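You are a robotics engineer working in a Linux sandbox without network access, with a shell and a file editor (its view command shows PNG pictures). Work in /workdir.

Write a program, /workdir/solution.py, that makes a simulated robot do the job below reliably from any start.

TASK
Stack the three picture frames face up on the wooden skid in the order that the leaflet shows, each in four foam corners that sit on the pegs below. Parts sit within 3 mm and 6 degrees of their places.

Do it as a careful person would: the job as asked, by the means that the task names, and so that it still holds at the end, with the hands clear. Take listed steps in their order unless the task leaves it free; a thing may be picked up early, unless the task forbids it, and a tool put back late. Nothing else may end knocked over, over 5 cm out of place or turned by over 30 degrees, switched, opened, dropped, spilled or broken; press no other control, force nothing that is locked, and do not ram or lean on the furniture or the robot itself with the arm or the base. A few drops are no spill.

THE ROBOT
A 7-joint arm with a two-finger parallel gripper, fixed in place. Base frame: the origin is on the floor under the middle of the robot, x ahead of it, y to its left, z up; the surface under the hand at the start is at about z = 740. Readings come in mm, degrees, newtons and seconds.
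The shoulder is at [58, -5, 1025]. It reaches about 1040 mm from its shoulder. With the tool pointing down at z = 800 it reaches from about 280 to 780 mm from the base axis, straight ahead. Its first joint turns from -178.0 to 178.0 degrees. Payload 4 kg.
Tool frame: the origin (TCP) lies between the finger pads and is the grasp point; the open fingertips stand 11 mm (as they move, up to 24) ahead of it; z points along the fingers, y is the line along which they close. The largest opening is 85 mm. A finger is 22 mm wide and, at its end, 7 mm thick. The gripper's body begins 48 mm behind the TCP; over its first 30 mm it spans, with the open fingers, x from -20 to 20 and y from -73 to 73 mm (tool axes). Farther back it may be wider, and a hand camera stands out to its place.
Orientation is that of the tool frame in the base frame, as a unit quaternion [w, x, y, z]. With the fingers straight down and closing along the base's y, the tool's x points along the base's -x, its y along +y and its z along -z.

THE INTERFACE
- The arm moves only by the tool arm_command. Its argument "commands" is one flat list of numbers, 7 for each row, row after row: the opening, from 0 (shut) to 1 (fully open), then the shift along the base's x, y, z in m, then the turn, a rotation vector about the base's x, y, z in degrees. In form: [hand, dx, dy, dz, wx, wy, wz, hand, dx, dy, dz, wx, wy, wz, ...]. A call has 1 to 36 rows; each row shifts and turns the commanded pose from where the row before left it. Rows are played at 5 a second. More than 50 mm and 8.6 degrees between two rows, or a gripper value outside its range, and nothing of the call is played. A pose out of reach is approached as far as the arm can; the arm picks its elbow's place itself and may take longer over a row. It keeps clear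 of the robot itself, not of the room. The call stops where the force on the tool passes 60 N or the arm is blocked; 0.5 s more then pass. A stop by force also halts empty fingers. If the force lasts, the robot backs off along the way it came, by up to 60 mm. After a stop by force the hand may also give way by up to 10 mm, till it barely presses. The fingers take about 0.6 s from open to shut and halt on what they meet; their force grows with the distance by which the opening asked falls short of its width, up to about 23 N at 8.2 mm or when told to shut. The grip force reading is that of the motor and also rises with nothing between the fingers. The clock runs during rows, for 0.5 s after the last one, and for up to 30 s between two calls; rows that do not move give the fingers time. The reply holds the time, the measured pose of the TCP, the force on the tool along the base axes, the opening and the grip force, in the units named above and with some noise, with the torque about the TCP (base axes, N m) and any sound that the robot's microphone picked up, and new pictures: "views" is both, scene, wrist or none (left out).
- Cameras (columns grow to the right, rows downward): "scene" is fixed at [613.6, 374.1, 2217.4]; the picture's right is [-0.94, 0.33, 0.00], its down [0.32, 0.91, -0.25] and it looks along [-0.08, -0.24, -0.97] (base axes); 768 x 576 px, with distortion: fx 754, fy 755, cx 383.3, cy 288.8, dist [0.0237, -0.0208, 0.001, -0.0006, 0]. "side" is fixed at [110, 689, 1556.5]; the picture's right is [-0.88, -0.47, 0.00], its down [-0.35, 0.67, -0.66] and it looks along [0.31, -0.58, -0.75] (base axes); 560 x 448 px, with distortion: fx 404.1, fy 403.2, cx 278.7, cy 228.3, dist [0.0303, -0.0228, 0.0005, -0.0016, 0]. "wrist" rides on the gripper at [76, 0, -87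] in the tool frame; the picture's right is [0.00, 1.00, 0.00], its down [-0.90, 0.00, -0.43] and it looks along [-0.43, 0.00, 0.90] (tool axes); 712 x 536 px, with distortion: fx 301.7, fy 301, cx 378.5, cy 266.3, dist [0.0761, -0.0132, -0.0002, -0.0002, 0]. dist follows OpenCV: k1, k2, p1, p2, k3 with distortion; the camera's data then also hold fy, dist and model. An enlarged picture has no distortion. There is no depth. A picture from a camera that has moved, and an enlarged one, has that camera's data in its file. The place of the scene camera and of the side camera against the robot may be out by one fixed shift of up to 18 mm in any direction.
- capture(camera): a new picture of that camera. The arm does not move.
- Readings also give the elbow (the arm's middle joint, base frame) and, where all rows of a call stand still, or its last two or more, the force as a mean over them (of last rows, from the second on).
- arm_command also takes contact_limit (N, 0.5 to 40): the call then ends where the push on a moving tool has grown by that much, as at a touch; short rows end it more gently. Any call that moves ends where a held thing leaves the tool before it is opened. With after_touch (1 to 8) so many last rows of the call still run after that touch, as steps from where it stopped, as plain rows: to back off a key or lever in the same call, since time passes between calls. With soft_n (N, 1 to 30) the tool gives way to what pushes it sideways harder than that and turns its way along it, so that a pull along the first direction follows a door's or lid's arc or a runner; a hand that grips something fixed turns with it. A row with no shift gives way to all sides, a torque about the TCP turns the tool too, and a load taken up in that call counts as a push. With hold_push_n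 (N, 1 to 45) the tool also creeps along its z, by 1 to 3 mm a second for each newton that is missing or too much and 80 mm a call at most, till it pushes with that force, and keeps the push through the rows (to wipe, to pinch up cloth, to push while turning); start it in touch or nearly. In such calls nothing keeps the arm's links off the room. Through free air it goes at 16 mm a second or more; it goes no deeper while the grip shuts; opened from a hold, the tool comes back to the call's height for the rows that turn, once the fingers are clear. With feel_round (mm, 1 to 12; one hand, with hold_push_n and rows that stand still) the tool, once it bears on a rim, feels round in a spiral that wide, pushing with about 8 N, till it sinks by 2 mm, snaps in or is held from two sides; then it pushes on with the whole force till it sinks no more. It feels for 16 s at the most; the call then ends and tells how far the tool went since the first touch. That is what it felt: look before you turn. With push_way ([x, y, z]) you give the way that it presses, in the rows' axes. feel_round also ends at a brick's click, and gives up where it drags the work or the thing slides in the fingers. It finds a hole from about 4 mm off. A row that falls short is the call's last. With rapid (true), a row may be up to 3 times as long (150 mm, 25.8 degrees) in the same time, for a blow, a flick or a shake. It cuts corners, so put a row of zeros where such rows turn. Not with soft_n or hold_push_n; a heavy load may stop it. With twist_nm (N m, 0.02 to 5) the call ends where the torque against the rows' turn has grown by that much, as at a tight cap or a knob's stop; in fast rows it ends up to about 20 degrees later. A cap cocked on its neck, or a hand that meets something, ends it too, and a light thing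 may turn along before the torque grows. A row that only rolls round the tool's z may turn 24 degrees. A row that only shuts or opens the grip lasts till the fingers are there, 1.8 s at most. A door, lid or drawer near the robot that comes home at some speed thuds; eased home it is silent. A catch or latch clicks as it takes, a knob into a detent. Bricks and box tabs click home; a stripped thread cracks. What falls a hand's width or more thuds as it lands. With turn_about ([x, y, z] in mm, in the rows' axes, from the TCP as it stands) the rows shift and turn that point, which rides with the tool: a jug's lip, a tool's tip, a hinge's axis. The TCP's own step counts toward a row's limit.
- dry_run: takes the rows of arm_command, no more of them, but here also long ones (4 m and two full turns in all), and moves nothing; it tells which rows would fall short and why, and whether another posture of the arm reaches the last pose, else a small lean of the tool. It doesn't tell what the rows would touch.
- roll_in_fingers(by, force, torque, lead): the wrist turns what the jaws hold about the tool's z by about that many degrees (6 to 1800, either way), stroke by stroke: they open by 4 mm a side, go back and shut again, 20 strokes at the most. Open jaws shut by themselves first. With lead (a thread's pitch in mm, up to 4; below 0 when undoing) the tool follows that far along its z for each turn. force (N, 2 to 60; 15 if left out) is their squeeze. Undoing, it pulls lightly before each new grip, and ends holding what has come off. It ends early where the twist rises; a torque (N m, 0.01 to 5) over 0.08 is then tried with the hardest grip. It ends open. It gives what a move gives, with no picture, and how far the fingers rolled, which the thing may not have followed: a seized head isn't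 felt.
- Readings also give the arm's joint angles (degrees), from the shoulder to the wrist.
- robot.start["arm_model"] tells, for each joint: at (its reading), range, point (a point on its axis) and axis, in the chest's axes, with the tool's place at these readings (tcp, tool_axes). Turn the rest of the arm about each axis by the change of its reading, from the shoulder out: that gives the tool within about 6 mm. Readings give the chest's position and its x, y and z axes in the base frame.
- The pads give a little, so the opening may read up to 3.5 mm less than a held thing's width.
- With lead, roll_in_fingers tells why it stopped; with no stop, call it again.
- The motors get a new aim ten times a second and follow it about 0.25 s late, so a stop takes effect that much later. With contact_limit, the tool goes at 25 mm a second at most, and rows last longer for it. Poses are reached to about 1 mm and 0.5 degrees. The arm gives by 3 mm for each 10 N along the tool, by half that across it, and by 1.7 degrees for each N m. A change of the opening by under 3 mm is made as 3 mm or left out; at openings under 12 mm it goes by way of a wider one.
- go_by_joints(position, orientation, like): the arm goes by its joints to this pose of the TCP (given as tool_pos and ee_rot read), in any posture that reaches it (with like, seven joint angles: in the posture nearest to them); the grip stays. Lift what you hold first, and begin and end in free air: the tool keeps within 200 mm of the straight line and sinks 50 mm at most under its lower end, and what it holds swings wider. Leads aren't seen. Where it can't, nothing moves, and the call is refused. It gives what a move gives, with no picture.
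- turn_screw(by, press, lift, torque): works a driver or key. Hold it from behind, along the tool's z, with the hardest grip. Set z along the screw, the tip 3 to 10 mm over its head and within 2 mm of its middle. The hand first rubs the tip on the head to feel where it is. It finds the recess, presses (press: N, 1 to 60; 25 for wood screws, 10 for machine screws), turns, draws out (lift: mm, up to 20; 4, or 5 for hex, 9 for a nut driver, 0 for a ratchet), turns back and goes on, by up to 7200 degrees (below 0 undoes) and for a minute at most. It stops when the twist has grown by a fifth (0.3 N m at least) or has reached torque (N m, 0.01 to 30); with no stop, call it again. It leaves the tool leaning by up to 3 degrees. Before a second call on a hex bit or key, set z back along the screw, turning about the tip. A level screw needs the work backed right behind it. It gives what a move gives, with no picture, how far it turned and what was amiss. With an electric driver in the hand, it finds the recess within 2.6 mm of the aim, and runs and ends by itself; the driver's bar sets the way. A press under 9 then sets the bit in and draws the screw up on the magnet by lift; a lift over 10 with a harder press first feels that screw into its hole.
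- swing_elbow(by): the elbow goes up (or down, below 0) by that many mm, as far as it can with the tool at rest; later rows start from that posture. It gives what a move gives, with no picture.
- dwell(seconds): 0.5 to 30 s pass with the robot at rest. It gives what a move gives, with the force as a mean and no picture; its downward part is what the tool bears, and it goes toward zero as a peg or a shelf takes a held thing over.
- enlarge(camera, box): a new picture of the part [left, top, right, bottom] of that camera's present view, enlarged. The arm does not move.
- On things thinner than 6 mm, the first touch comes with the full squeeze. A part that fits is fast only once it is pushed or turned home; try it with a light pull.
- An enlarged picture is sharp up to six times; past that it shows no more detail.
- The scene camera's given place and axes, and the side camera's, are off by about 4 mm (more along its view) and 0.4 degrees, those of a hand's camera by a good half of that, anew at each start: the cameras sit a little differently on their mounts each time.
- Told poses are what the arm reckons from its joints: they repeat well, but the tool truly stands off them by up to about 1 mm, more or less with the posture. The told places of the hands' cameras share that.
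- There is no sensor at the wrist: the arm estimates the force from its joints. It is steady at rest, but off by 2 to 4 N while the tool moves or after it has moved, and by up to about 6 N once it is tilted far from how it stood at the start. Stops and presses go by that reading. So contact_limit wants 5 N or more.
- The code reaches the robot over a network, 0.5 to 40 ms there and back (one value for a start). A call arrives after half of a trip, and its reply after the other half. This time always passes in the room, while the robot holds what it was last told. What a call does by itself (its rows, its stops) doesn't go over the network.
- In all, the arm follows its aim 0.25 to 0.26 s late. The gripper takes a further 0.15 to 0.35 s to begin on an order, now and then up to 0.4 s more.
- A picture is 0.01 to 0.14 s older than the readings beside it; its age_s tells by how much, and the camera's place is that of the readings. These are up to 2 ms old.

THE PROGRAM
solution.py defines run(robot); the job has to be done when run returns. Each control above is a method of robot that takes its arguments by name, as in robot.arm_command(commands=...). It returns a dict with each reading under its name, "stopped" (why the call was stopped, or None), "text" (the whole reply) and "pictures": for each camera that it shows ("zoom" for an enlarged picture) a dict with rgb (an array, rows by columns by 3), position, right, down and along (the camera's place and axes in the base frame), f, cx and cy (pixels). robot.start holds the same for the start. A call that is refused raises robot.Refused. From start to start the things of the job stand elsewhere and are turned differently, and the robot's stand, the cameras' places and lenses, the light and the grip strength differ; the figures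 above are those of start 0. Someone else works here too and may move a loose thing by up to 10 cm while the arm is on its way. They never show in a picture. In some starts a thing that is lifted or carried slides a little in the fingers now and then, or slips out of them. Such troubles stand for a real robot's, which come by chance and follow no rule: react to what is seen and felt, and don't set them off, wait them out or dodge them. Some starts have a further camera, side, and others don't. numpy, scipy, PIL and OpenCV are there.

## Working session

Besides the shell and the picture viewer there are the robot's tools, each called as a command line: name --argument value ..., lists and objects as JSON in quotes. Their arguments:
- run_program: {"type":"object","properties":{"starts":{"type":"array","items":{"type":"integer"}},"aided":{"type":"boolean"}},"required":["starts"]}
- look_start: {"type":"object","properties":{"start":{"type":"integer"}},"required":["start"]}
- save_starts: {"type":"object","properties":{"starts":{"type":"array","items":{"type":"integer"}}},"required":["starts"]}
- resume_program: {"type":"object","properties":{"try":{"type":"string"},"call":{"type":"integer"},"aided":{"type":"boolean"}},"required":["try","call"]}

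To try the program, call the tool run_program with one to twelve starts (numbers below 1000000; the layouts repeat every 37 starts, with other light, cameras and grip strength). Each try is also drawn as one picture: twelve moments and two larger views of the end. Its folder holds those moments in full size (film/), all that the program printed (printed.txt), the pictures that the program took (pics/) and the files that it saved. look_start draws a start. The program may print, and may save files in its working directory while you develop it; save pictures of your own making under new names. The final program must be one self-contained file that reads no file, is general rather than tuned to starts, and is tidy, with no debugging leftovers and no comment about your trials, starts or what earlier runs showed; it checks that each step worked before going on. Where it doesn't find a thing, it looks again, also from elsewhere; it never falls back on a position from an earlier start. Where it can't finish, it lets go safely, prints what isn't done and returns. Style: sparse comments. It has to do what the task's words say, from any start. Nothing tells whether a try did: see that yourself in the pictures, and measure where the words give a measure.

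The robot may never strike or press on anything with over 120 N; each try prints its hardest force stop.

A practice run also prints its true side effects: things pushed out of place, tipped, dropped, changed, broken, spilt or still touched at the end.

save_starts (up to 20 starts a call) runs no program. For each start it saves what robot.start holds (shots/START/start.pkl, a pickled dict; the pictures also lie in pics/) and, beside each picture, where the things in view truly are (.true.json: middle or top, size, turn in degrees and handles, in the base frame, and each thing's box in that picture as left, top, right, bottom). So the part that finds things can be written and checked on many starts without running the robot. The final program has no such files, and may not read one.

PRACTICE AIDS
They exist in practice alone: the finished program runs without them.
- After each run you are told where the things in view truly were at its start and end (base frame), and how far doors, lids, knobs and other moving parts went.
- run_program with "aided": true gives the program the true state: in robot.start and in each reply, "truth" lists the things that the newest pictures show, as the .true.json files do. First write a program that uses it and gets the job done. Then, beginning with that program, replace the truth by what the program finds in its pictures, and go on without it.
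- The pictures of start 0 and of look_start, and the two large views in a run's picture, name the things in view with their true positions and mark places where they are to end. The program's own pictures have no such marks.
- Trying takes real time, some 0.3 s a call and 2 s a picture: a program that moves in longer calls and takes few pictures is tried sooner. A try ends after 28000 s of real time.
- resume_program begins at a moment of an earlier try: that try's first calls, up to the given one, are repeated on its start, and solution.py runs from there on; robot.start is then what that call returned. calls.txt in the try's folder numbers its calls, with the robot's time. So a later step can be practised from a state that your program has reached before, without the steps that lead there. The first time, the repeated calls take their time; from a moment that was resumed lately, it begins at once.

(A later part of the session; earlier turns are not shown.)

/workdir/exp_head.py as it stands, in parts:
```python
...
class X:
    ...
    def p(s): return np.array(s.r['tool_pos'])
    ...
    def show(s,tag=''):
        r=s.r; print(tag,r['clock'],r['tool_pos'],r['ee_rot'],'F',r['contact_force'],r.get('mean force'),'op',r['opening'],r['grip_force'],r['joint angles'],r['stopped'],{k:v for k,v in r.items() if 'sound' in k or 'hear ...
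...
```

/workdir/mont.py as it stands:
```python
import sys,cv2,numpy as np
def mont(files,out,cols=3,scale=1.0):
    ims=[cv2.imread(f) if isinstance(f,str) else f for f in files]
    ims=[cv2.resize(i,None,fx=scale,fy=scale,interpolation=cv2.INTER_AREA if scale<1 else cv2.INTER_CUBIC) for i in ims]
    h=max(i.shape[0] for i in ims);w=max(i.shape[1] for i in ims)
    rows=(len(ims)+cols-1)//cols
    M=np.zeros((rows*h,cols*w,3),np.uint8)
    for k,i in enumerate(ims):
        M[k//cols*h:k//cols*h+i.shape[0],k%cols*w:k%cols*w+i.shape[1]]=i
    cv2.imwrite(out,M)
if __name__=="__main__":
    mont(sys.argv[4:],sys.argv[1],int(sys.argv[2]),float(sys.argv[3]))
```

View /workdir/v/a.png

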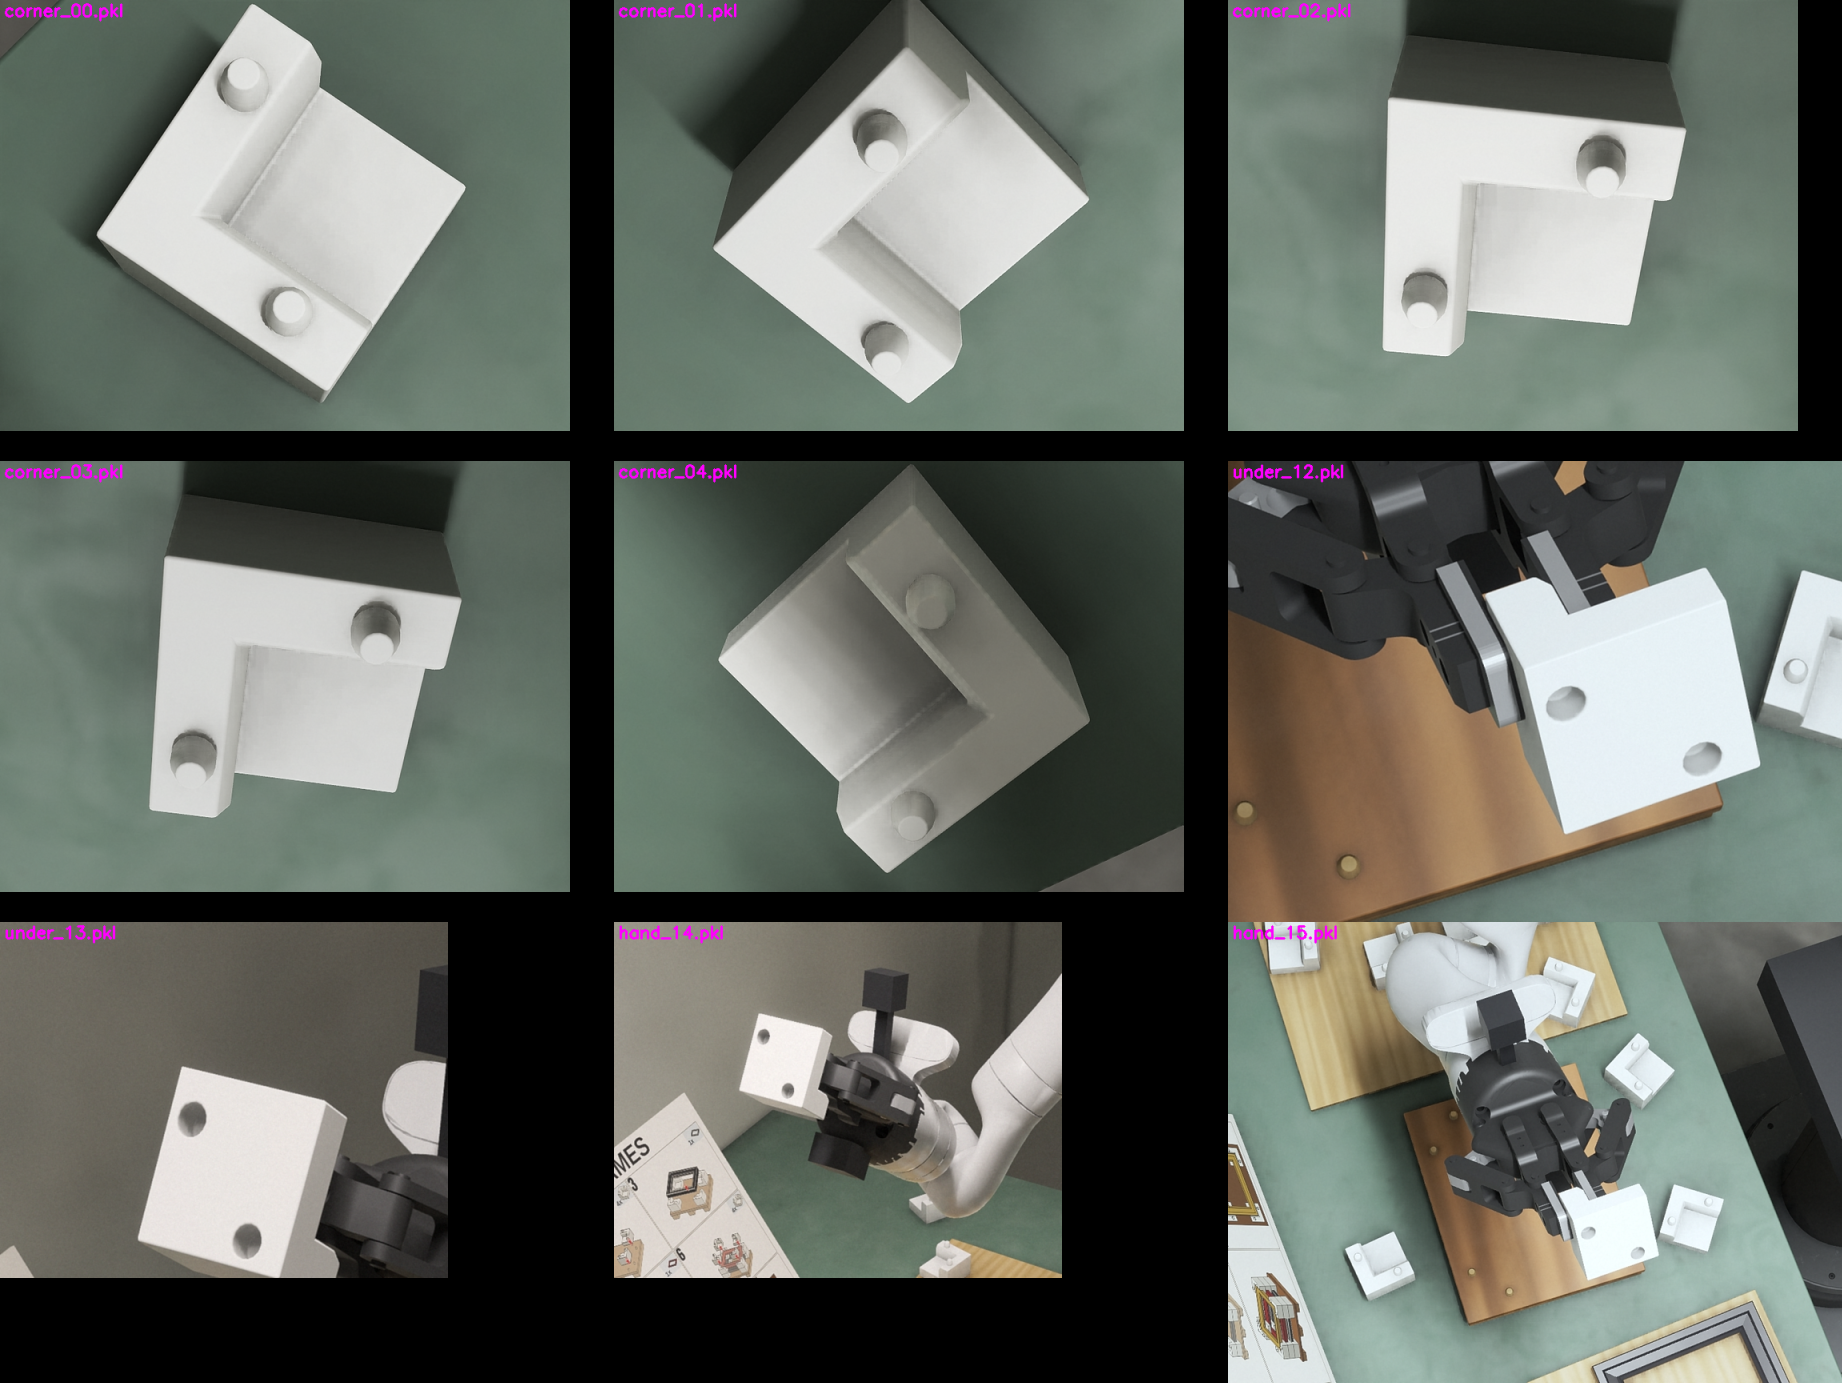

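View /workdir/v/b.png

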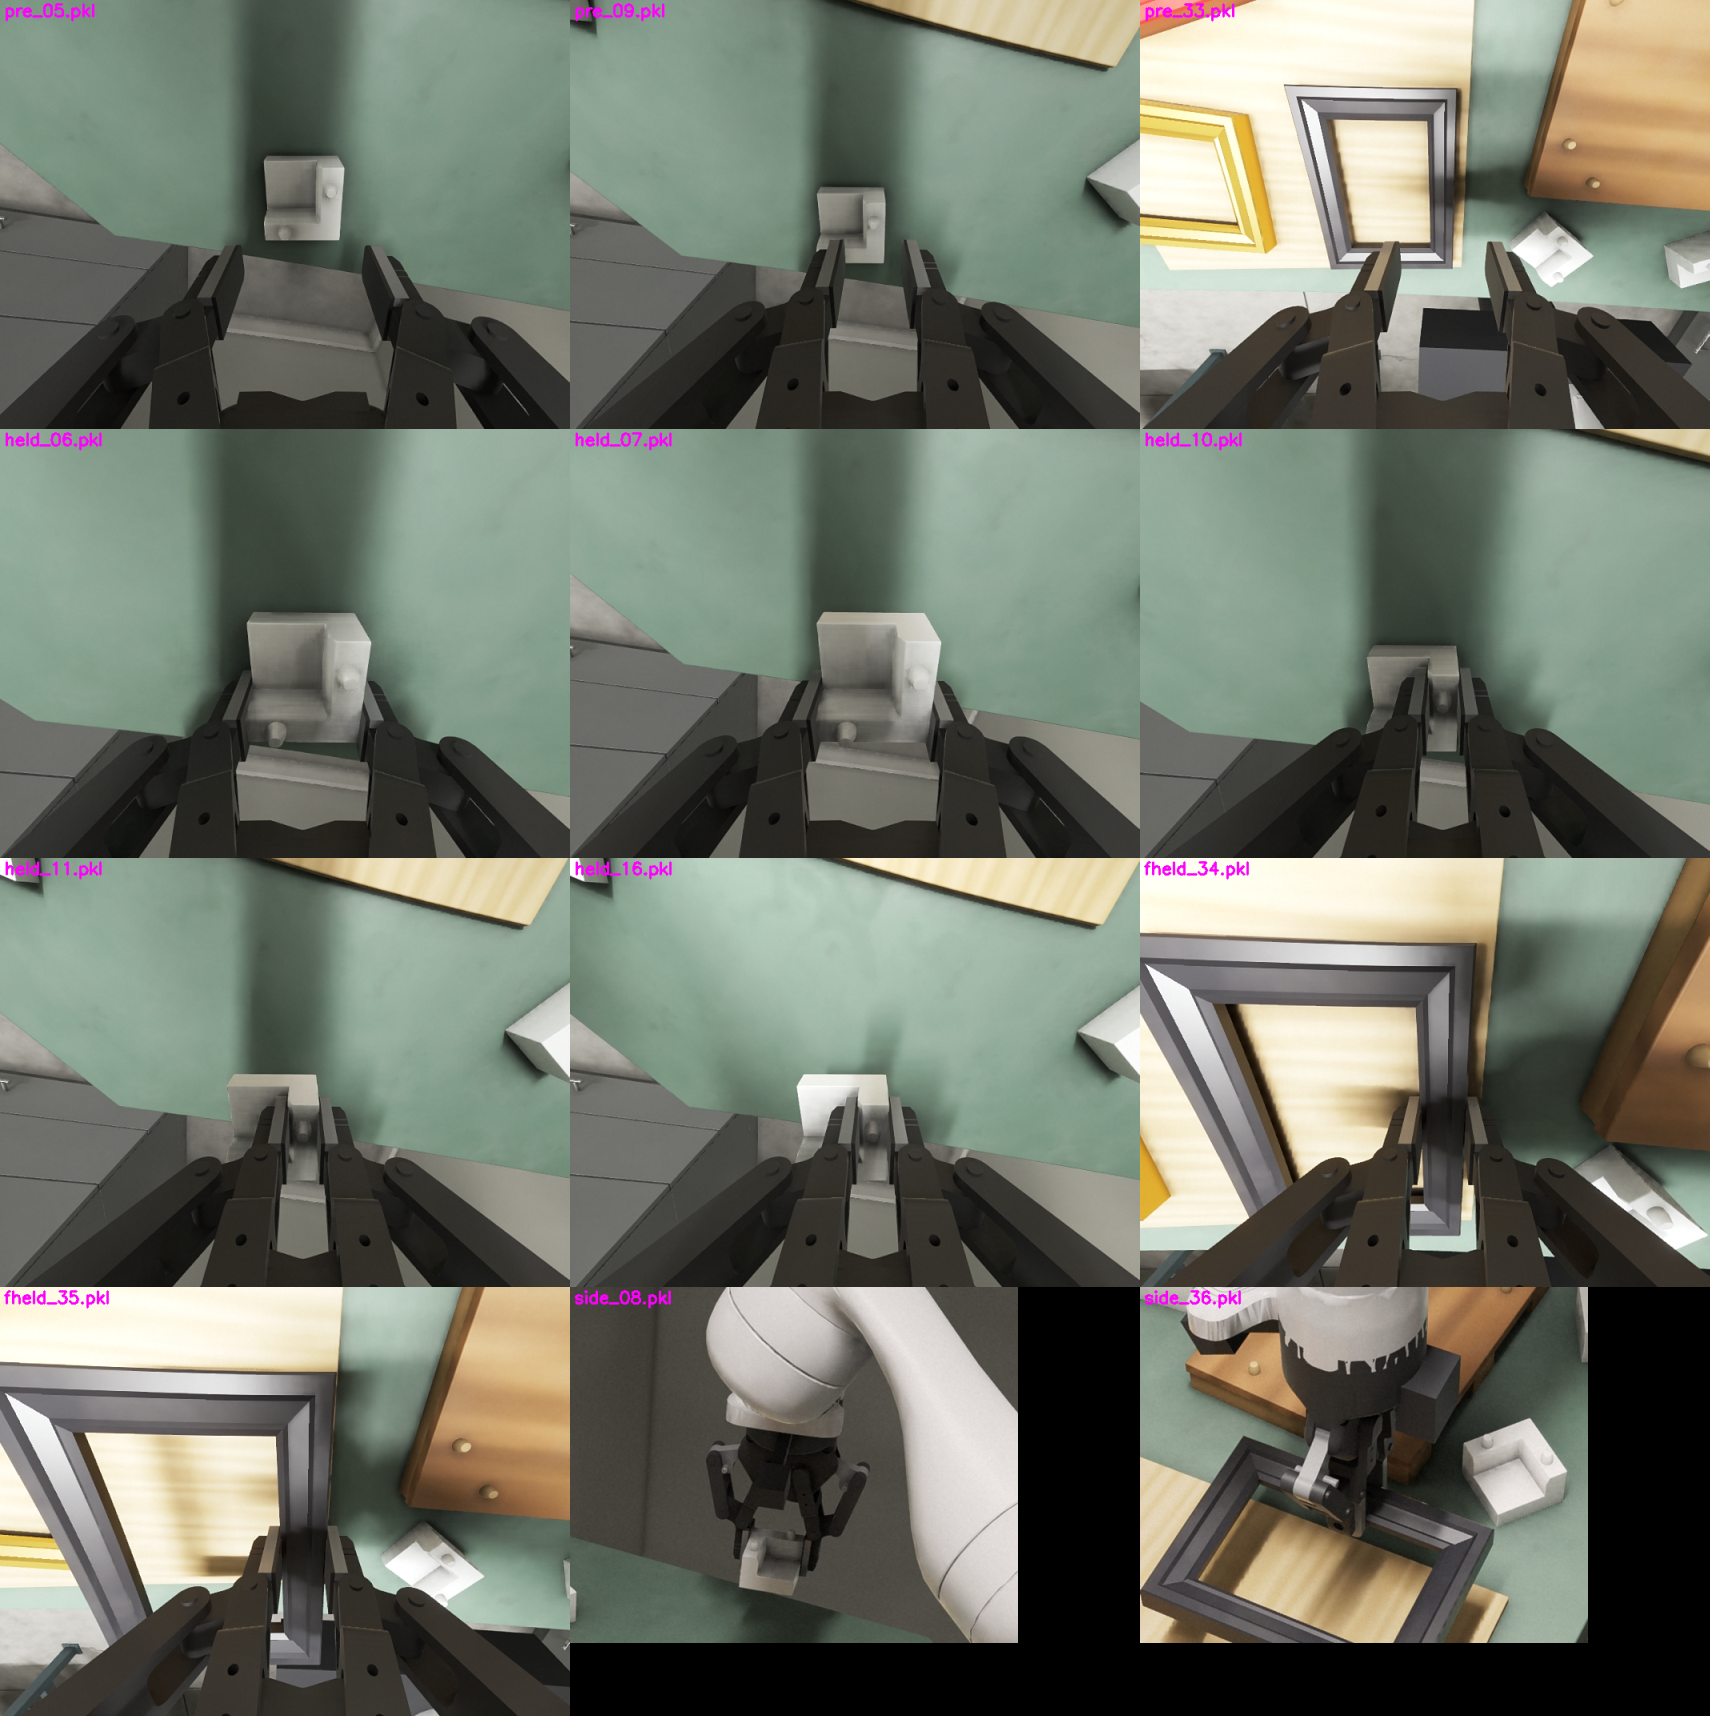

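View /workdir/v/c.png

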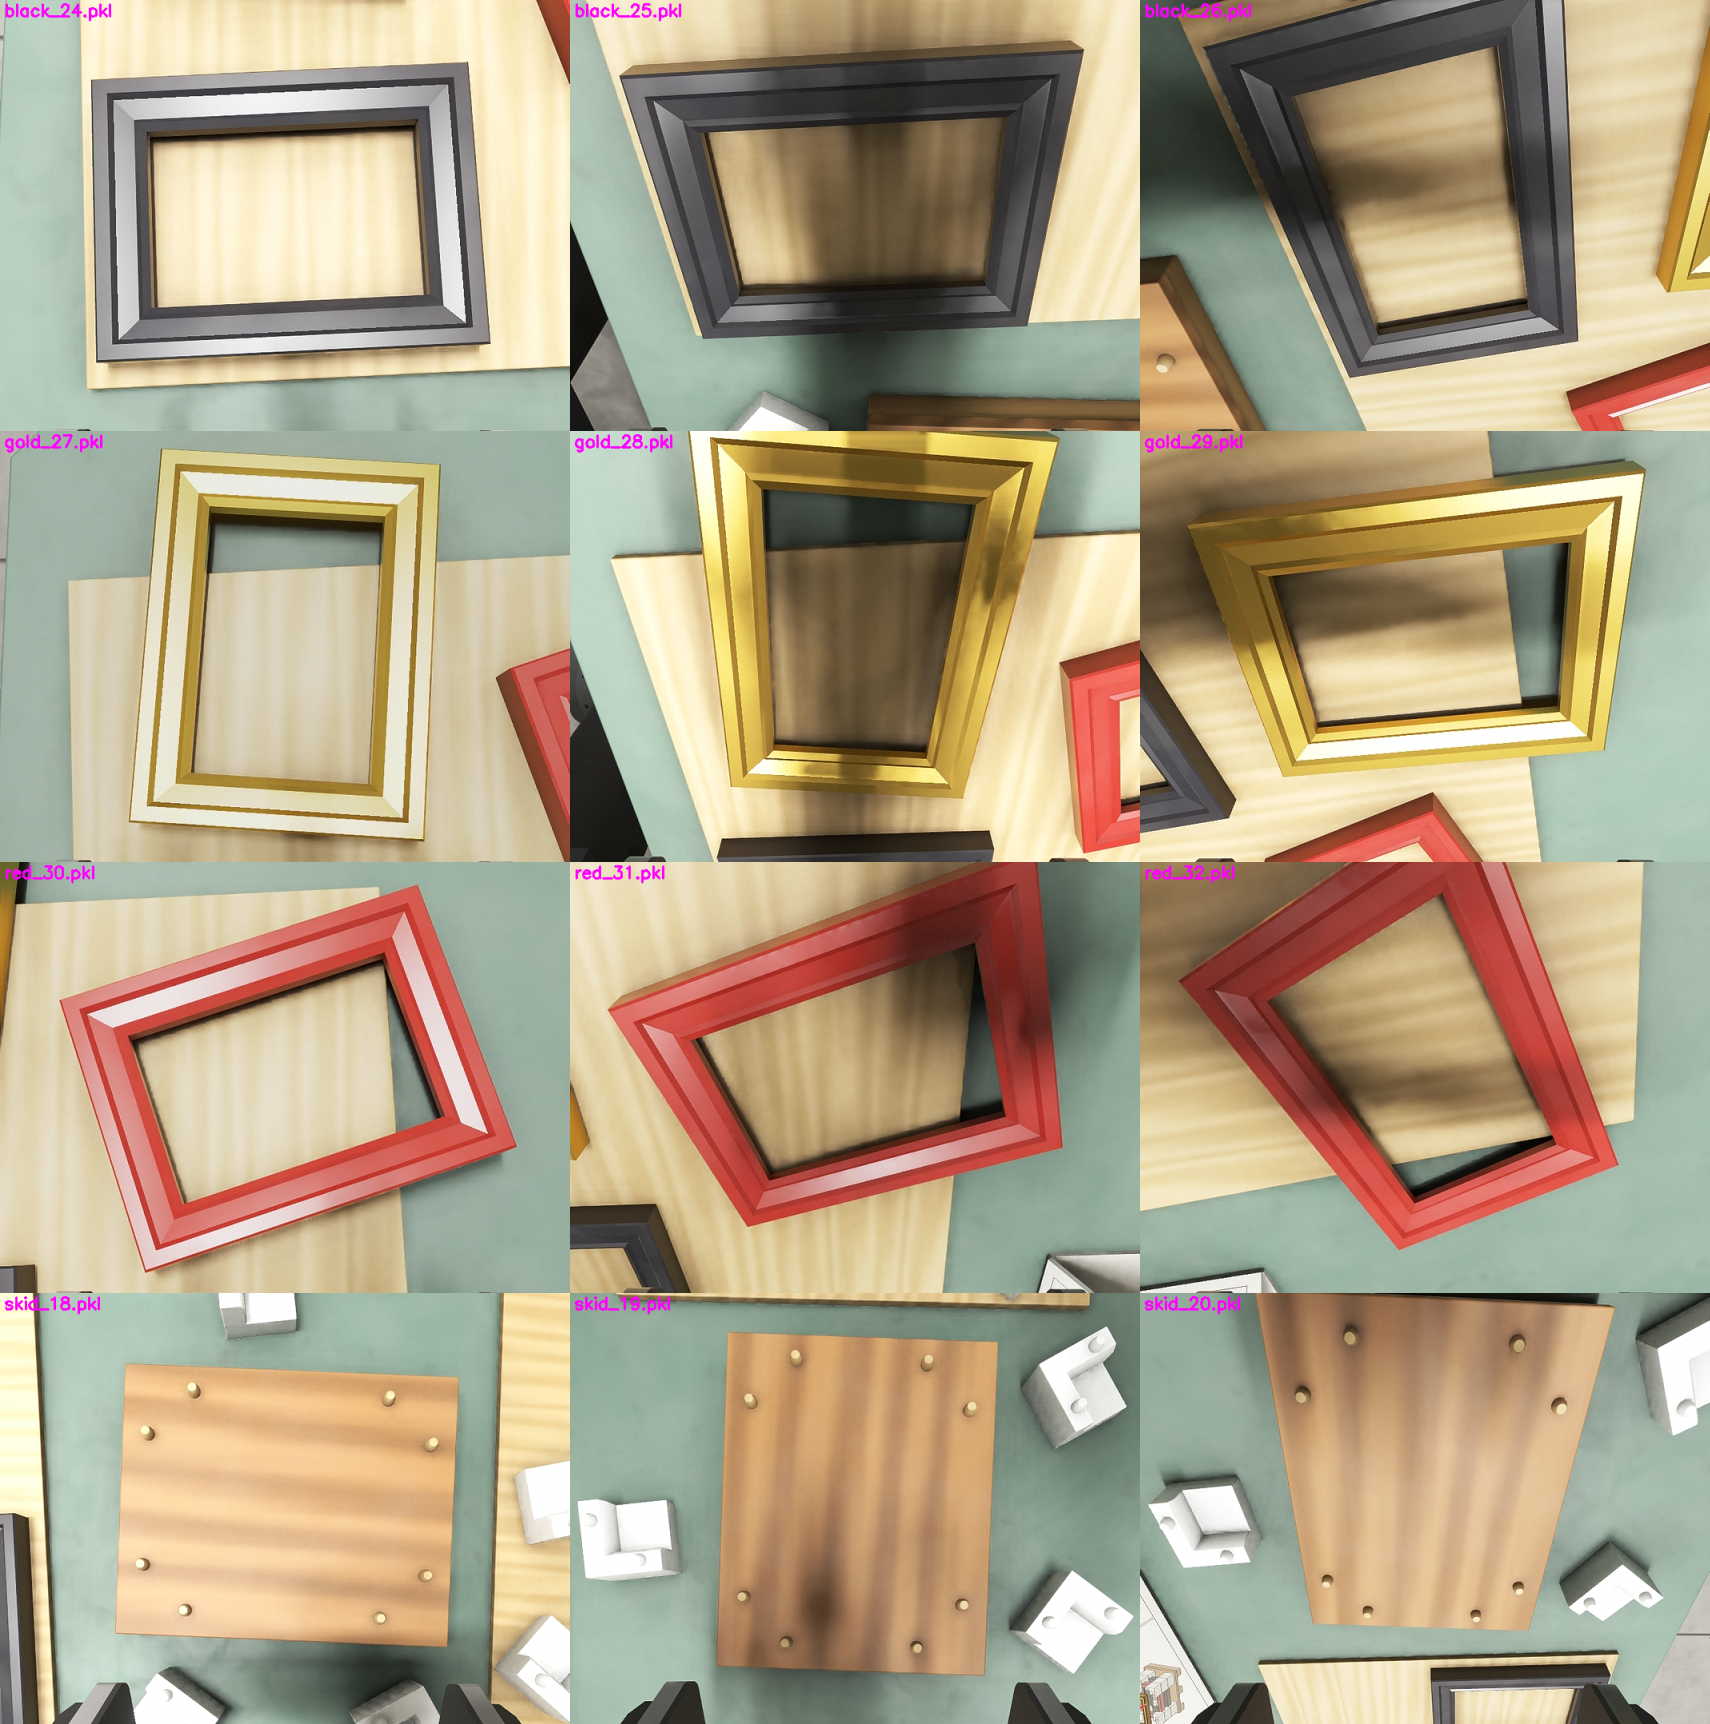

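```bash
mkdir -p /workdir/src; cd /workdir; cat > src/a_geom.py <<'E'
"""Stacks three picture frames in foam corners on a skid, in the order of the leaflet.

Lengths are in mm, angles in degrees, poses are 4x4 matrices in the base frame.
"""
import itertools

import cv2
import numpy as np
from scipy.spatial import ConvexHull
from scipy.spatial.transform import Rotation

UP = np.array([0.0, 0.0, 1.0])


# ---------------------------------------------------------------- geometry

def rot(axis, angle):
    c, s = np.cos(np.radians(angle)), np.sin(np.radians(angle))
    i, j = {"x": (1, 2), "y": (2, 0), "z": (0, 1)}[axis]
    R = np.eye(3)
    R[i, i], R[i, j], R[j, i], R[j, j] = c, -s, s, c
    return R


def from_rotvec(vector):
    return Rotation.from_rotvec(vector, degrees=True).as_matrix()


def to_rotvec(R):
    return Rotation.from_matrix(R).as_rotvec(degrees=True)


def pose(R=None, p=(0, 0, 0)):
    T = np.eye(4)
    if R is not None:
        T[:3, :3] = R
    T[:3, 3] = p
    return T


def inverse(T):
    return pose(T[:3, :3].T, -T[:3, :3].T @ T[:3, 3])


def apply(T, points):
    return np.asarray(points, float) @ T[:3, :3].T + T[:3, 3]


def shifted(T, by):
    return pose(T[:3, :3], T[:3, 3] + by)


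def nudged(T, step):
    """T shifted by step[:3] and turned about its origin by step[3:], in base axes."""
    return pose(from_rotvec(step[3:]) @ T[:3, :3], T[:3, 3] + step[:3])


def difference(A, B):
    """The step that nudges A into B."""
    return np.r_[B[:3, 3] - A[:3, 3], to_rotvec(B[:3, :3] @ A[:3, :3].T)]


def norm(v):
    return np.linalg.norm(v, axis=-1)


def unit(v):
    return v / np.maximum(norm(v), 1e-9)[..., None]


def tilt_of(T):
    return np.degrees(np.arccos(np.clip(T[2, 2], -1, 1)))


def heading(v):
    return np.degrees(np.arctan2(v[1], v[0]))


def wrapped(angle):
    return (angle + 180) % 360 - 180


def box(xs, ys, zs):
    return np.array(list(itertools.product(xs, ys, zs)), float)


def ring(x, y, z):
    return [(-x, -y, z), (x, -y, z), (x, y, z), (-x, y, z), (-x, -y, z)]


class Shape:
    """Convex solids, and sample points along the edges that a picture may show."""

    def __init__(self, spacing=3.0):
        self.spacing = spacing
        self.solids = []
        self.vertices = np.zeros((0, 3))
        self.points = np.zeros((0, 3))
        self.tangents = np.zeros((0, 3))
        self.weights = np.zeros(0)

    def add_solid(self, vertices):
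        self.solids.append(np.unique(ConvexHull(vertices).equations.round(6), axis=0))
        self.vertices = np.vstack([self.vertices, vertices])

    def add_samples(self, points, tangents, weight):
        self.points = np.vstack([self.points, points])
        self.tangents = np.vstack([self.tangents, tangents])
        self.weights = np.r_[self.weights, np.full(len(points), weight)]

    def add_edges(self, chain, weight=1.0):
        chain = np.array(chain, float)
        for a, b in zip(chain, chain[1:]):
            count = max(1, int(norm(b - a) / self.spacing))
            along = (np.arange(count)[:, None] + 0.75) / (count + 0.5)
            self.add_samples(a + along * (b - a), np.tile(unit(b - a), (count, 1)), weight)

    def add_peg(self, x, y, z):
        angles = np.arange(12) * np.pi / 6
        spokes = np.c_[np.cos(angles), np.sin(angles), 0 * angles]
        foot = spokes * PEG_RADIUS + (x, y, z)
        tip = spokes * PEG_TIP_RADIUS + (x, y, z + PEG_HEIGHT)
        self.add_solid(np.vstack([foot, foot + UP * PEG_SHANK, tip]))
        self.add_samples(tip, np.cross(UP, spokes), 0.6)
        self.add_samples(foot, np.cross(UP, spokes), 0.3)

    def hides(self, points, eye):
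        """Which points are hidden from the eye; both are in the shape's own frame."""
        hidden = np.zeros(len(points), bool)
        for planes in self.solids:
            start = points @ planes[:, :3].T + planes[:, 3] + 0.05
            slope = (eye - points) @ planes[:, :3].T + 1e-9
            crossing = -start / slope
            enters = np.where(slope < 0, crossing, 0).max(axis=1).clip(min=0)
            leaves = np.where(slope > 0, crossing, 1).min(axis=1).clip(max=1)
            hidden |= enters < leaves
        return hidden

    def distance(self, points):
        """A lower bound of each point's distance from the shape, negative inside."""
        return np.min([(points @ s[:, :3].T + s[:, 3]).max(axis=1) for s in self.solids], axis=0)


E
cat > src/c_view.py <<'E'
# ---------------------------------------------------------------- pictures

def told_camera(picture):
    axes = np.array([picture["right"], picture["down"], picture["along"]], float).T
    return pose(Rotation.from_matrix(axes).as_matrix(), picture["position"])


class View:
    """A picture with its camera; blockers are (shape, pose) pairs that stand in the way."""

    def __init__(self, picture, camera, blockers=()):
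        self.rgb = np.ascontiguousarray(picture["rgb"], np.uint8)
        self.height, self.width = self.rgb.shape[:2]
        self.focal = np.array([picture["f"], picture.get("fy") or picture["f"]], float)
        self.centre = np.array([picture["cx"], picture["cy"]], float) - PIXEL_ORIGIN
        self.dist = np.array(picture["dist"], float) if "dist" in picture else np.zeros(5)
        self.camera = camera
        self.blockers = list(blockers)
        r, g, b = cv2.split(np.log(self.rgb.astype(np.float32) + 20))
        self.tones = cv2.merge([(r + g + b) / 3, r - g, 0.7 * (b - g)])

    @property
    def eye(self):
        return self.camera[:3, 3]

    def project(self, points):
        local = (points - self.eye) @ self.camera[:3, :3]
        depth = np.maximum(local[..., 2], 1e-3)
        x, y = (local[..., 0] / depth).clip(-9, 9), (local[..., 1] / depth).clip(-9, 9)
        if self.dist.any():
            k1, k2, p1, p2, k3 = self.dist
            r2 = np.minimum(x * x + y * y, 3.0)
            gain = 1 + r2 * (k1 + r2 * (k2 + r2 * k3))
            x, y = (x * gain + 2 * p1 * x * y + p2 * (r2 + 2 * x * x),
                    y * gain + p1 * (r2 + 2 * y * y) + 2 * p2 * x * y)
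        return np.stack([x, y], axis=-1) * self.focal + self.centre

    def contains(self, pixels, border=3):
        u, v = pixels[..., 0], pixels[..., 1]
        return (u > border) & (v > border) & (u < self.width - 1 - border) & (v < self.height - 1 - border)

    def sees(self, points, others=()):
        seen = self.contains(self.project(points))
        for shape, T in [*self.blockers, *others]:
            back = inverse(T)
            seen[seen] = ~shape.hides(apply(back, points[seen]), apply(back, self.eye))
        return seen

    def pixel_size(self, point):
        return max((point - self.eye) @ self.camera[:3, 2], 30.0) / self.focal[0]

    def sample(self, image, points):
        pixels = self.project(points).astype(np.float32)
        values = cv2.remap(image, pixels.reshape(len(pixels), -1, 2), None, cv2.INTER_LINEAR,
                           borderMode=cv2.BORDER_REPLICATE)
        return values.reshape(points.shape[:-1] + image.shape[2:])


class EdgeMatch:
    """The picture edges that lie within reach of a posed shape's visible edge samples."""

    def __init__(self, view, shape, T, reach, others=()):
        points = apply(T, shape.points)
        tangents = shape.tangents @ T[:3, :3].T
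        across = np.cross(unit(points - view.eye), tangents)
        keep = view.sees(points, [(shape, T), *others]) & (norm(across) > 0.3)
        self.view, self.local, self.weights = view, shape.points[keep], shape.weights[keep]
        self.share = self.weights.sum() / shape.weights.sum()
        self.pixel = view.pixel_size(points[keep].mean(axis=0) if keep.any() else T[:3, 3])
        self.planes, self.strength = np.zeros((0, 1, 3)), np.zeros((0, 1))
        if keep.any():
            self.scan(points[keep], tangents[keep], unit(across[keep]), reach)

    def scan(self, points, tangents, across, reach):
        step = max(0.6 * self.pixel, reach / 25)
        half = int(reach / step) + 4
        offsets = np.arange(-half, half + 1) * step
        smear = np.linspace(-1, 1, 5) * max(0.5, 1.5 * self.pixel)
        grid = (points[:, None, None] + offsets[:, None, None] * across[:, None, None]
                + smear[:, None] * tangents[:, None, None])
        profile = self.view.sample(self.view.tones, grid).mean(axis=2)
        slope = norm(profile[:, 4:] + 2 * profile[:, 3:-1] - 2 * profile[:, 1:-3] - profile[:, :-4]) / 3
        before, here, after = slope[:, :-2], slope[:, 1:-1], slope[:, 2:]
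        grain = 2 * np.percentile(slope, 35, axis=1, keepdims=True) + 0.004
        height = np.where((here >= before) & (here > after), here - grain, 0).clip(min=0)
        fraction = (before - after) / np.minimum(2 * (before - 2 * here + after), -1e-9)
        best = np.argsort(-height, axis=1)[:, :4]
        found = np.take_along_axis(offsets[3:-3] + step * fraction.clip(-1, 1), best, axis=1)
        height = np.take_along_axis(height, best, axis=1)
        self.strength = height / (height + 0.04)
        rays = points[:, None] + found[..., None] * across[:, None] - self.view.eye
        self.planes = unit(np.cross(rays, tangents[:, None])) @ self.view.camera[:3, :3]

    def pair(self, T, spread):
        """For each sample: its place, its edge's sight plane, the miss and the trust in it."""
        points = apply(T, self.local)
        planes = self.planes @ self.view.camera[:3, :3].T
        misses = np.einsum("nkj,nj->nk", planes, points - self.view.eye)
        trust = self.strength * np.exp(-0.5 * (misses / max(spread, 0.6 * self.pixel)) ** 2)
        pick = np.arange(len(points)), trust.argmax(axis=1)
        return points, planes[pick], misses[pick], trust[pick]

    def support(self, T):
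        trust = self.pair(T, 0.5)[3]
        return float(trust @ self.weights / (self.weights.sum() + 3))


def pose_slopes(points, planes, T):
    return np.c_[planes, np.radians(np.cross(points - T[:3, 3], planes))]


class Fit:
    def __init__(self, T, support, share):
        self.T, self.support, self.share = T, support, share


def refine(view, shape, T, reaches, slack, others=(), axes=None, prior=None):
    """Pulls a pose onto the picture's edges; slack is the prior's spread along and about axes."""
    prior = T if prior is None else prior
    to_axes = np.kron(np.eye(2), np.eye(3) if axes is None else axes.T)
    stiffness = to_axes.T @ np.diag(1 / np.square(slack, dtype=float)) @ to_axes
    for reach in reaches:
        match = EdgeMatch(view, shape, T, reach, others)
        for spread in np.array([0.6, 0.5, 0.4, 0.3, 0.25, 0.2]) * reach:
            points, planes, misses, trust = match.pair(T, spread)
            J = pose_slopes(points, planes, T)
            weighted = J.T * trust * match.weights / (2 * max(spread, 0.6 * match.pixel)) ** 2
            T = nudged(T, np.linalg.solve(weighted @ J + stiffness,
                                          stiffness @ difference(T, prior) - weighted @ misses))
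    return Fit(T, match.support(T), match.share)


E
cat > measure.py <<'E'
import pickle,glob,sys
PIXEL_ORIGIN=0
exec(open('src/a_geom.py').read()); exec(open('src/c_view.py').read())
from mont import mont
PEG_RADIUS,PEG_TIP_RADIUS,PEG_HEIGHT,PEG_SHANK=4,2.6,8,3
def corner(p):
    global PEG_RADIUS,PEG_TIP_RADIUS,PEG_HEIGHT
    PEG_RADIUS,PEG_TIP_RADIUS,PEG_HEIGHT=p['pr'],p['pt'],p['ph']
    s=Shape(2.53); h=24; H=p['H'];F=p['F'];w=p['w'];t=p['t'];c=p['c']
    s.add_solid(box((-h,h),(-h,h),(0,F)))
    for o in ([0,1,2],[1,0,2]):
        A=lambda l:np.array(l,float)[:,o]
        s.add_solid(A([(x,y,z) for y in(-h,h) for x,z in((-h,0),(w,0),(w,c),(t,H),(-h,H))]))
        s.add_edges(A([(-h,-h,H),(-h,h,H),(t,h,H),(w,h,c),(w,h,F),(h,h,F)]))
        s.add_edges(A([(-h,-h,0),(-h,h,0),(h,h,0)]),.7); s.add_edges(A([(-h,h,0),(-h,h,H)]))
        s.add_edges(A([(t,t,H),(t,h,H)]),.3);s.add_edges(A([(w,w,c),(w,h,c)]),.1);s.add_edges(A([(w,w,F),(w,h,F)]),.2)
        s.add_peg(*A([(p['pa'],p['pb'],H)])[0])
    s.add_edges([(-h,-h,0),(-h,-h,H)]);s.add_edges([(h,h,0),(h,h,F)])
    return s
def skid(p):
    global PEG_RADIUS,PEG_TIP_RADIUS,PEG_HEIGHT
    PEG_RADIUS,PEG_TIP_RADIUS,PEG_HEIGHT=p['pr'],p['pt'],p['ph']
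    s=Shape(4.07); s.add_solid(box((-105,105),(-p['W'],p['W']),(-8,0))); s.add_edges(ring(105,p['W'],0))
    for a in(-1,1):
        for b in(-1,1): s.add_peg(a*p['x1'],b*p['y1'],0); s.add_peg(a*p['x2'],b*p['y2'],0)
    return s
def frame(p):
    s=Shape(4.07)
    for a,b in ((80,60),):
        prof=[(0,0),(0,p['z0']),(p['d4'],p['z4']),(p['d4'],0)]
        for k in range(4): s.add_solid(np.array([ring(a-d,p['W']-d,z)[k+j] for d,z in prof for j in(0,1)]))
    s.add_edges(ring(80,p['W'],0),.5); s.add_edges(ring(80,p['W'],p['z0']))
    for i in '1234': s.add_edges(ring(80-p['d'+i],p['W']-p['d'+i],p['z'+i]))
    return s
def draw(view,shape,T,others=(),sc=1):
    im=cv2.resize(view.rgb[:,:,::-1],None,fx=sc,fy=sc,interpolation=cv2.INTER_CUBIC)
    m=EdgeMatch(view,shape,T,1.5,others); P,_,_,tr=m.pair(T,.5)
    for (u,v),t in zip(view.project(P),tr): cv2.circle(im,(int(((u+.5)*sc-.5)*16),int(((v+.5)*sc-.5)*16)),24,(255,0,0) if t>.3 else (0,0,255),-1,cv2.LINE_AA,4)
    return im
def go(make,p,items,out):
    V=[];Ts=[]
    for f,T in items:
        pic=pickle.load(open(f,'rb')); v=View(pic,told_camera(pic)); V.append(v)
        Ts.append(refine(v,make(p),T,(5,3,2),[5,5,3,1,1,3]).T)
    keys=list(p)
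    for it,reach in enumerate((3,3,2,2,1.5,1.5,1,1,1)):
        n=len(keys)+6*len(V); H=np.eye(n)*1e-2; g=np.zeros(n); S=make(p)
        dS=[(make({**p,k:p[k]+1e-5}).points-S.points)/1e-5 for k in keys]; S=make(p)
        for i,(v,T) in enumerate(zip(V,Ts)):
            m=EdgeMatch(v,S,T,reach); P,pl,mi,tr=m.pair(T,reach*.25)
            idx=[np.argmin(norm(S.points-q)) for q in m.local]
            J=np.zeros((len(P),n)); J[:,len(keys)+6*i:][:,:6]=pose_slopes(P,pl,T)
            for k,d in enumerate(dS): J[:,k]=((d[idx]@T[:3,:3].T)*pl).sum(1)
            W=J.T*tr*m.weights; H+=W@J; g-=W@mi
            if it==8: print('  rms',np.sqrt((tr*mi**2).sum()/tr.sum()).round(3),'sup',round(m.support(T),2),difference(items[i][1],T).round(2))
        d=np.linalg.solve(H,g)
        for k,key in enumerate(keys): p[key]+=d[k]
        Ts=[nudged(T,d[len(keys)+6*i:][:6]) for i,T in enumerate(Ts)]
    print({k:round(float(v),2) for k,v in p.items()})
    mont([draw(v,make(p),T) for v,T in zip(V,Ts)][:6],out,3,.8)
D='runs/003_start0/'
if __name__=='__main__':
    np.set_printoptions(suppress=True)
    go(corner,dict(H=30,F=12,w=-10,t=-12,c=26,pa=-17,pb=12,pr=4,pt=2.6,ph=8),[(f,pose(rot('z',101),[492,-493,740])) for f in sorted(glob.glob(D+'corner*'))],'v/a.png')
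    go(skid,dict(W=85,x1=88.5,y1=39.5,x2=59.5,y2=68.5,pr=4,pt=2.6,ph=8),[(f,pose(rot('z',-92),[469,17,766])) for f in sorted(glob.glob(D+'skid*'))],'v/b.png')
    it=[(f,pose(rot('z',y),[a,b,746])) for n,a,b,y in(('black',382,247,3),('gold',380,434,86),('red',567,391,-161)) for f in sorted(glob.glob(D+n+'*'))]
    go(frame,dict(W=60,z0=15.5,d1=6,z1=16,d2=8,z2=15,d3=17,z3=14,d4=22,z4=10),it,'v/c.png')
E
python3 measure.py
```

```text
  rms 0.08 sup 0.8 [-0.2  -0.18  0.72 -0.03  0.17  0.41]
  rms 0.082 sup 0.79 [-1.16 -0.81 -0.38  0.31  0.04  0.42]
  rms 0.07 sup 0.82 [-1.32 -0.92 -0.1   0.21  0.46  0.47]
  rms 0.075 sup 0.82 [-1.28 -0.87 -0.14  0.2   0.42  0.48]
  rms 0.092 sup 0.76 [-0.41 -1.12  0.04 -0.19  0.1   0.34]
{'H': 31.09, 'F': 13.83, 'w': -9.24, 't': -11.32, 'c': 25.61, 'pa': -16.57, 'pb': 11.03, 'pr': 3.9, 'pt': 2.61, 'ph': 7.26}
  rms 0.126 sup 0.75 [-0.03 -2.03  1.3   0.11  0.04 -0.22]
  rms 0.143 sup 0.74 [-0.63 -0.6   1.16 -0.09 -0.02 -0.28]
  rms 0.093 sup 0.76 [ 0.12 -0.22  1.98  0.05  0.03 -0.26]
  rms 0.153 sup 0.69 [-0.45 -1.69  1.79  0.08  0.21 -0.15]
  rms 0.115 sup 0.72 [-0.01 -1.51  1.66 -0.04  0.16 -0.23]
  rms 0.116 sup 0.66 [ 0.63 -1.93  1.82 -0.14  0.02 -0.22]
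  rms 0.148 sup 0.68 [ 1.45 -0.4   2.1  -0.1  -0.18 -0.19]
{'W': 84.95, 'x1': 88.31, 'y1': 40.79, 'x2': 60.79, 'y2': 68.28, 'pr': 3.78, 'pt': 2.58, 'ph': 7.39}
  rms 0.085 sup 0.88 [ 0.83 -0.83 -6.63  0.28 -0.05 -0.23]
  rms 0.102 sup 0.8 [ 1.43 -1.16 -5.71  0.1  -0.29 -0.1 ]
  rms 0.08 sup 0.8 [ 1.44  0.06 -5.92  0.22 -0.   -0.16]
  rms 0.062 sup 0.86 [ 1.36 -0.82 -6.54  0.1  -0.09  0.29]
  rms 0.063 sup 0.79 [ 1.52 -1.12 -6.18 -0.01 -0.17  0.34]
  rms 0.047 sup 0.79 [ 2.23  0.12 -6.03  0.22 -0.07  0.34]
  rms 0.103 sup 0.85 [ 1.01 -1.26 -6.3   0.08 -0.07 -0.42]
  rms 0.08 sup 0.77 [ 0.72 -1.73 -5.72  0.12 -0.08 -0.41]
  rms 0.062 sup 0.82 [ 1.15 -0.89 -5.83  0.01 -0.02 -0.42]
{'W': 59.76, 'z0': 21.07, 'd1': 6.18, 'z1': 21.02, 'd2': 8.17, 'z2': 18.86, 'd3': 16.29, 'z3': 16.7, 'd4': 21.32, 'z4': 15.84}
```

View /workdir/v/a.png

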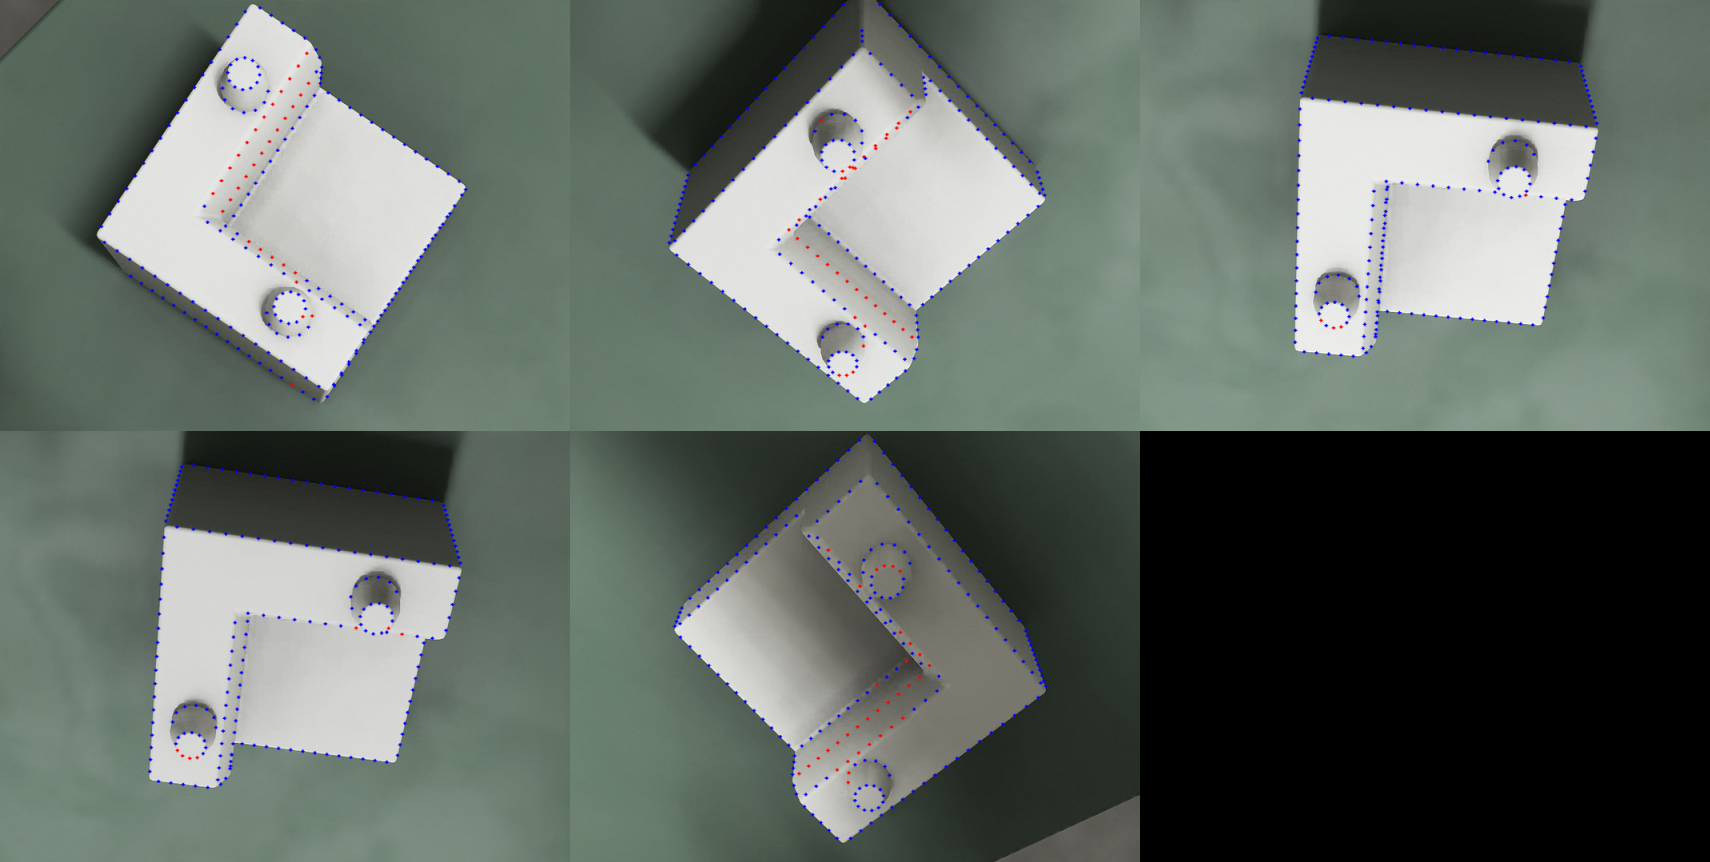

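```bash
cd /workdir; cat > measure2.py <<'E'
from measure import *
np.set_printoptions(suppress=True)
def frame(p):
    s=Shape(4.07)
    prof=[(0,0),(0,15),(1,16),(22,8),(22,0)]
    for k in range(4): s.add_solid(np.array([ring(80-d,60-d,z)[k+j] for d,z in prof for j in(0,1)]))
    prof=[(0,0),(0,15),(1,16),(6,16),(6,0)]
    for k in range(4): s.add_solid(np.array([ring(80-d,60-d,z)[k+j] for d,z in prof for j in(0,1)]))
    s.add_edges(ring(80,60,0),.5); s.add_edges(ring(80,60,15.01)); s.add_edges(ring(79,59,16.01),.5)
    for i in '1234': s.add_edges(ring(80-p['d'+i],60-p['d'+i],p['z'+i]))
    return s
it=[(f,pose(rot('z',y),[a,b,746])) for n,a,b,y in(('black',382,247,3),('gold',380,434,86),('red',567,391,-161)) for f in sorted(glob.glob(D+n+'*'))]
go(frame,dict(d1=7,z1=16,d2=9,z2=14,d3=17,z3=12,d4=22,z4=10.5),it,'v/c.png')
a=pickle.load(open(D+'black_24.pkl','rb'))['rgb'][60:200,90:260,::-1]
b=pickle.load(open(D+'fheld_35.pkl','rb'))['rgb'][90:230,270:440,::-1]
c=pickle.load(open(D+'gold_27.pkl','rb'))['rgb'][10:150,180:350,::-1]
d=pickle.load(open(D+'gold_29.pkl','rb'))['rgb'][310:450,130:300,::-1]
mont([a,b,c,d],'v/b.png',2,4)
E
python3 measure2.py
```

```text
  rms 0.06 sup 0.89 [ 0.82 -1.82  0.91  0.04 -0.08 -0.23]
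  rms 0.063 sup 0.83 [ 1.31 -0.02  1.42  0.02 -0.18 -0.14]
  rms 0.051 sup 0.84 [ 0.22  0.24  1.39  0.17 -0.03 -0.18]
  rms 0.068 sup 0.87 [ 1.33 -1.7   1.01 -0.02 -0.08  0.28]
  rms 0.048 sup 0.82 [ 1.49  0.14  1.18  0.01 -0.16  0.34]
  rms 0.053 sup 0.81 [ 0.95  0.32  1.32  0.18 -0.05  0.32]
  rms 0.078 sup 0.86 [ 0.93 -2.13  0.93  0.08 -0.06 -0.42]
  rms 0.071 sup 0.8 [ 0.74 -0.57  1.38  0.04 -0.14 -0.39]
  rms 0.065 sup 0.82 [-0.06 -0.64  1.39  0.11 -0.03 -0.4 ]
{'d1': 7.05, 'z1': 16.12, 'd2': 9.0, 'z2': 14.13, 'd3': 17.03, 'z3': 12.0, 'd4': 22.02, 'z4': 11.0}
```

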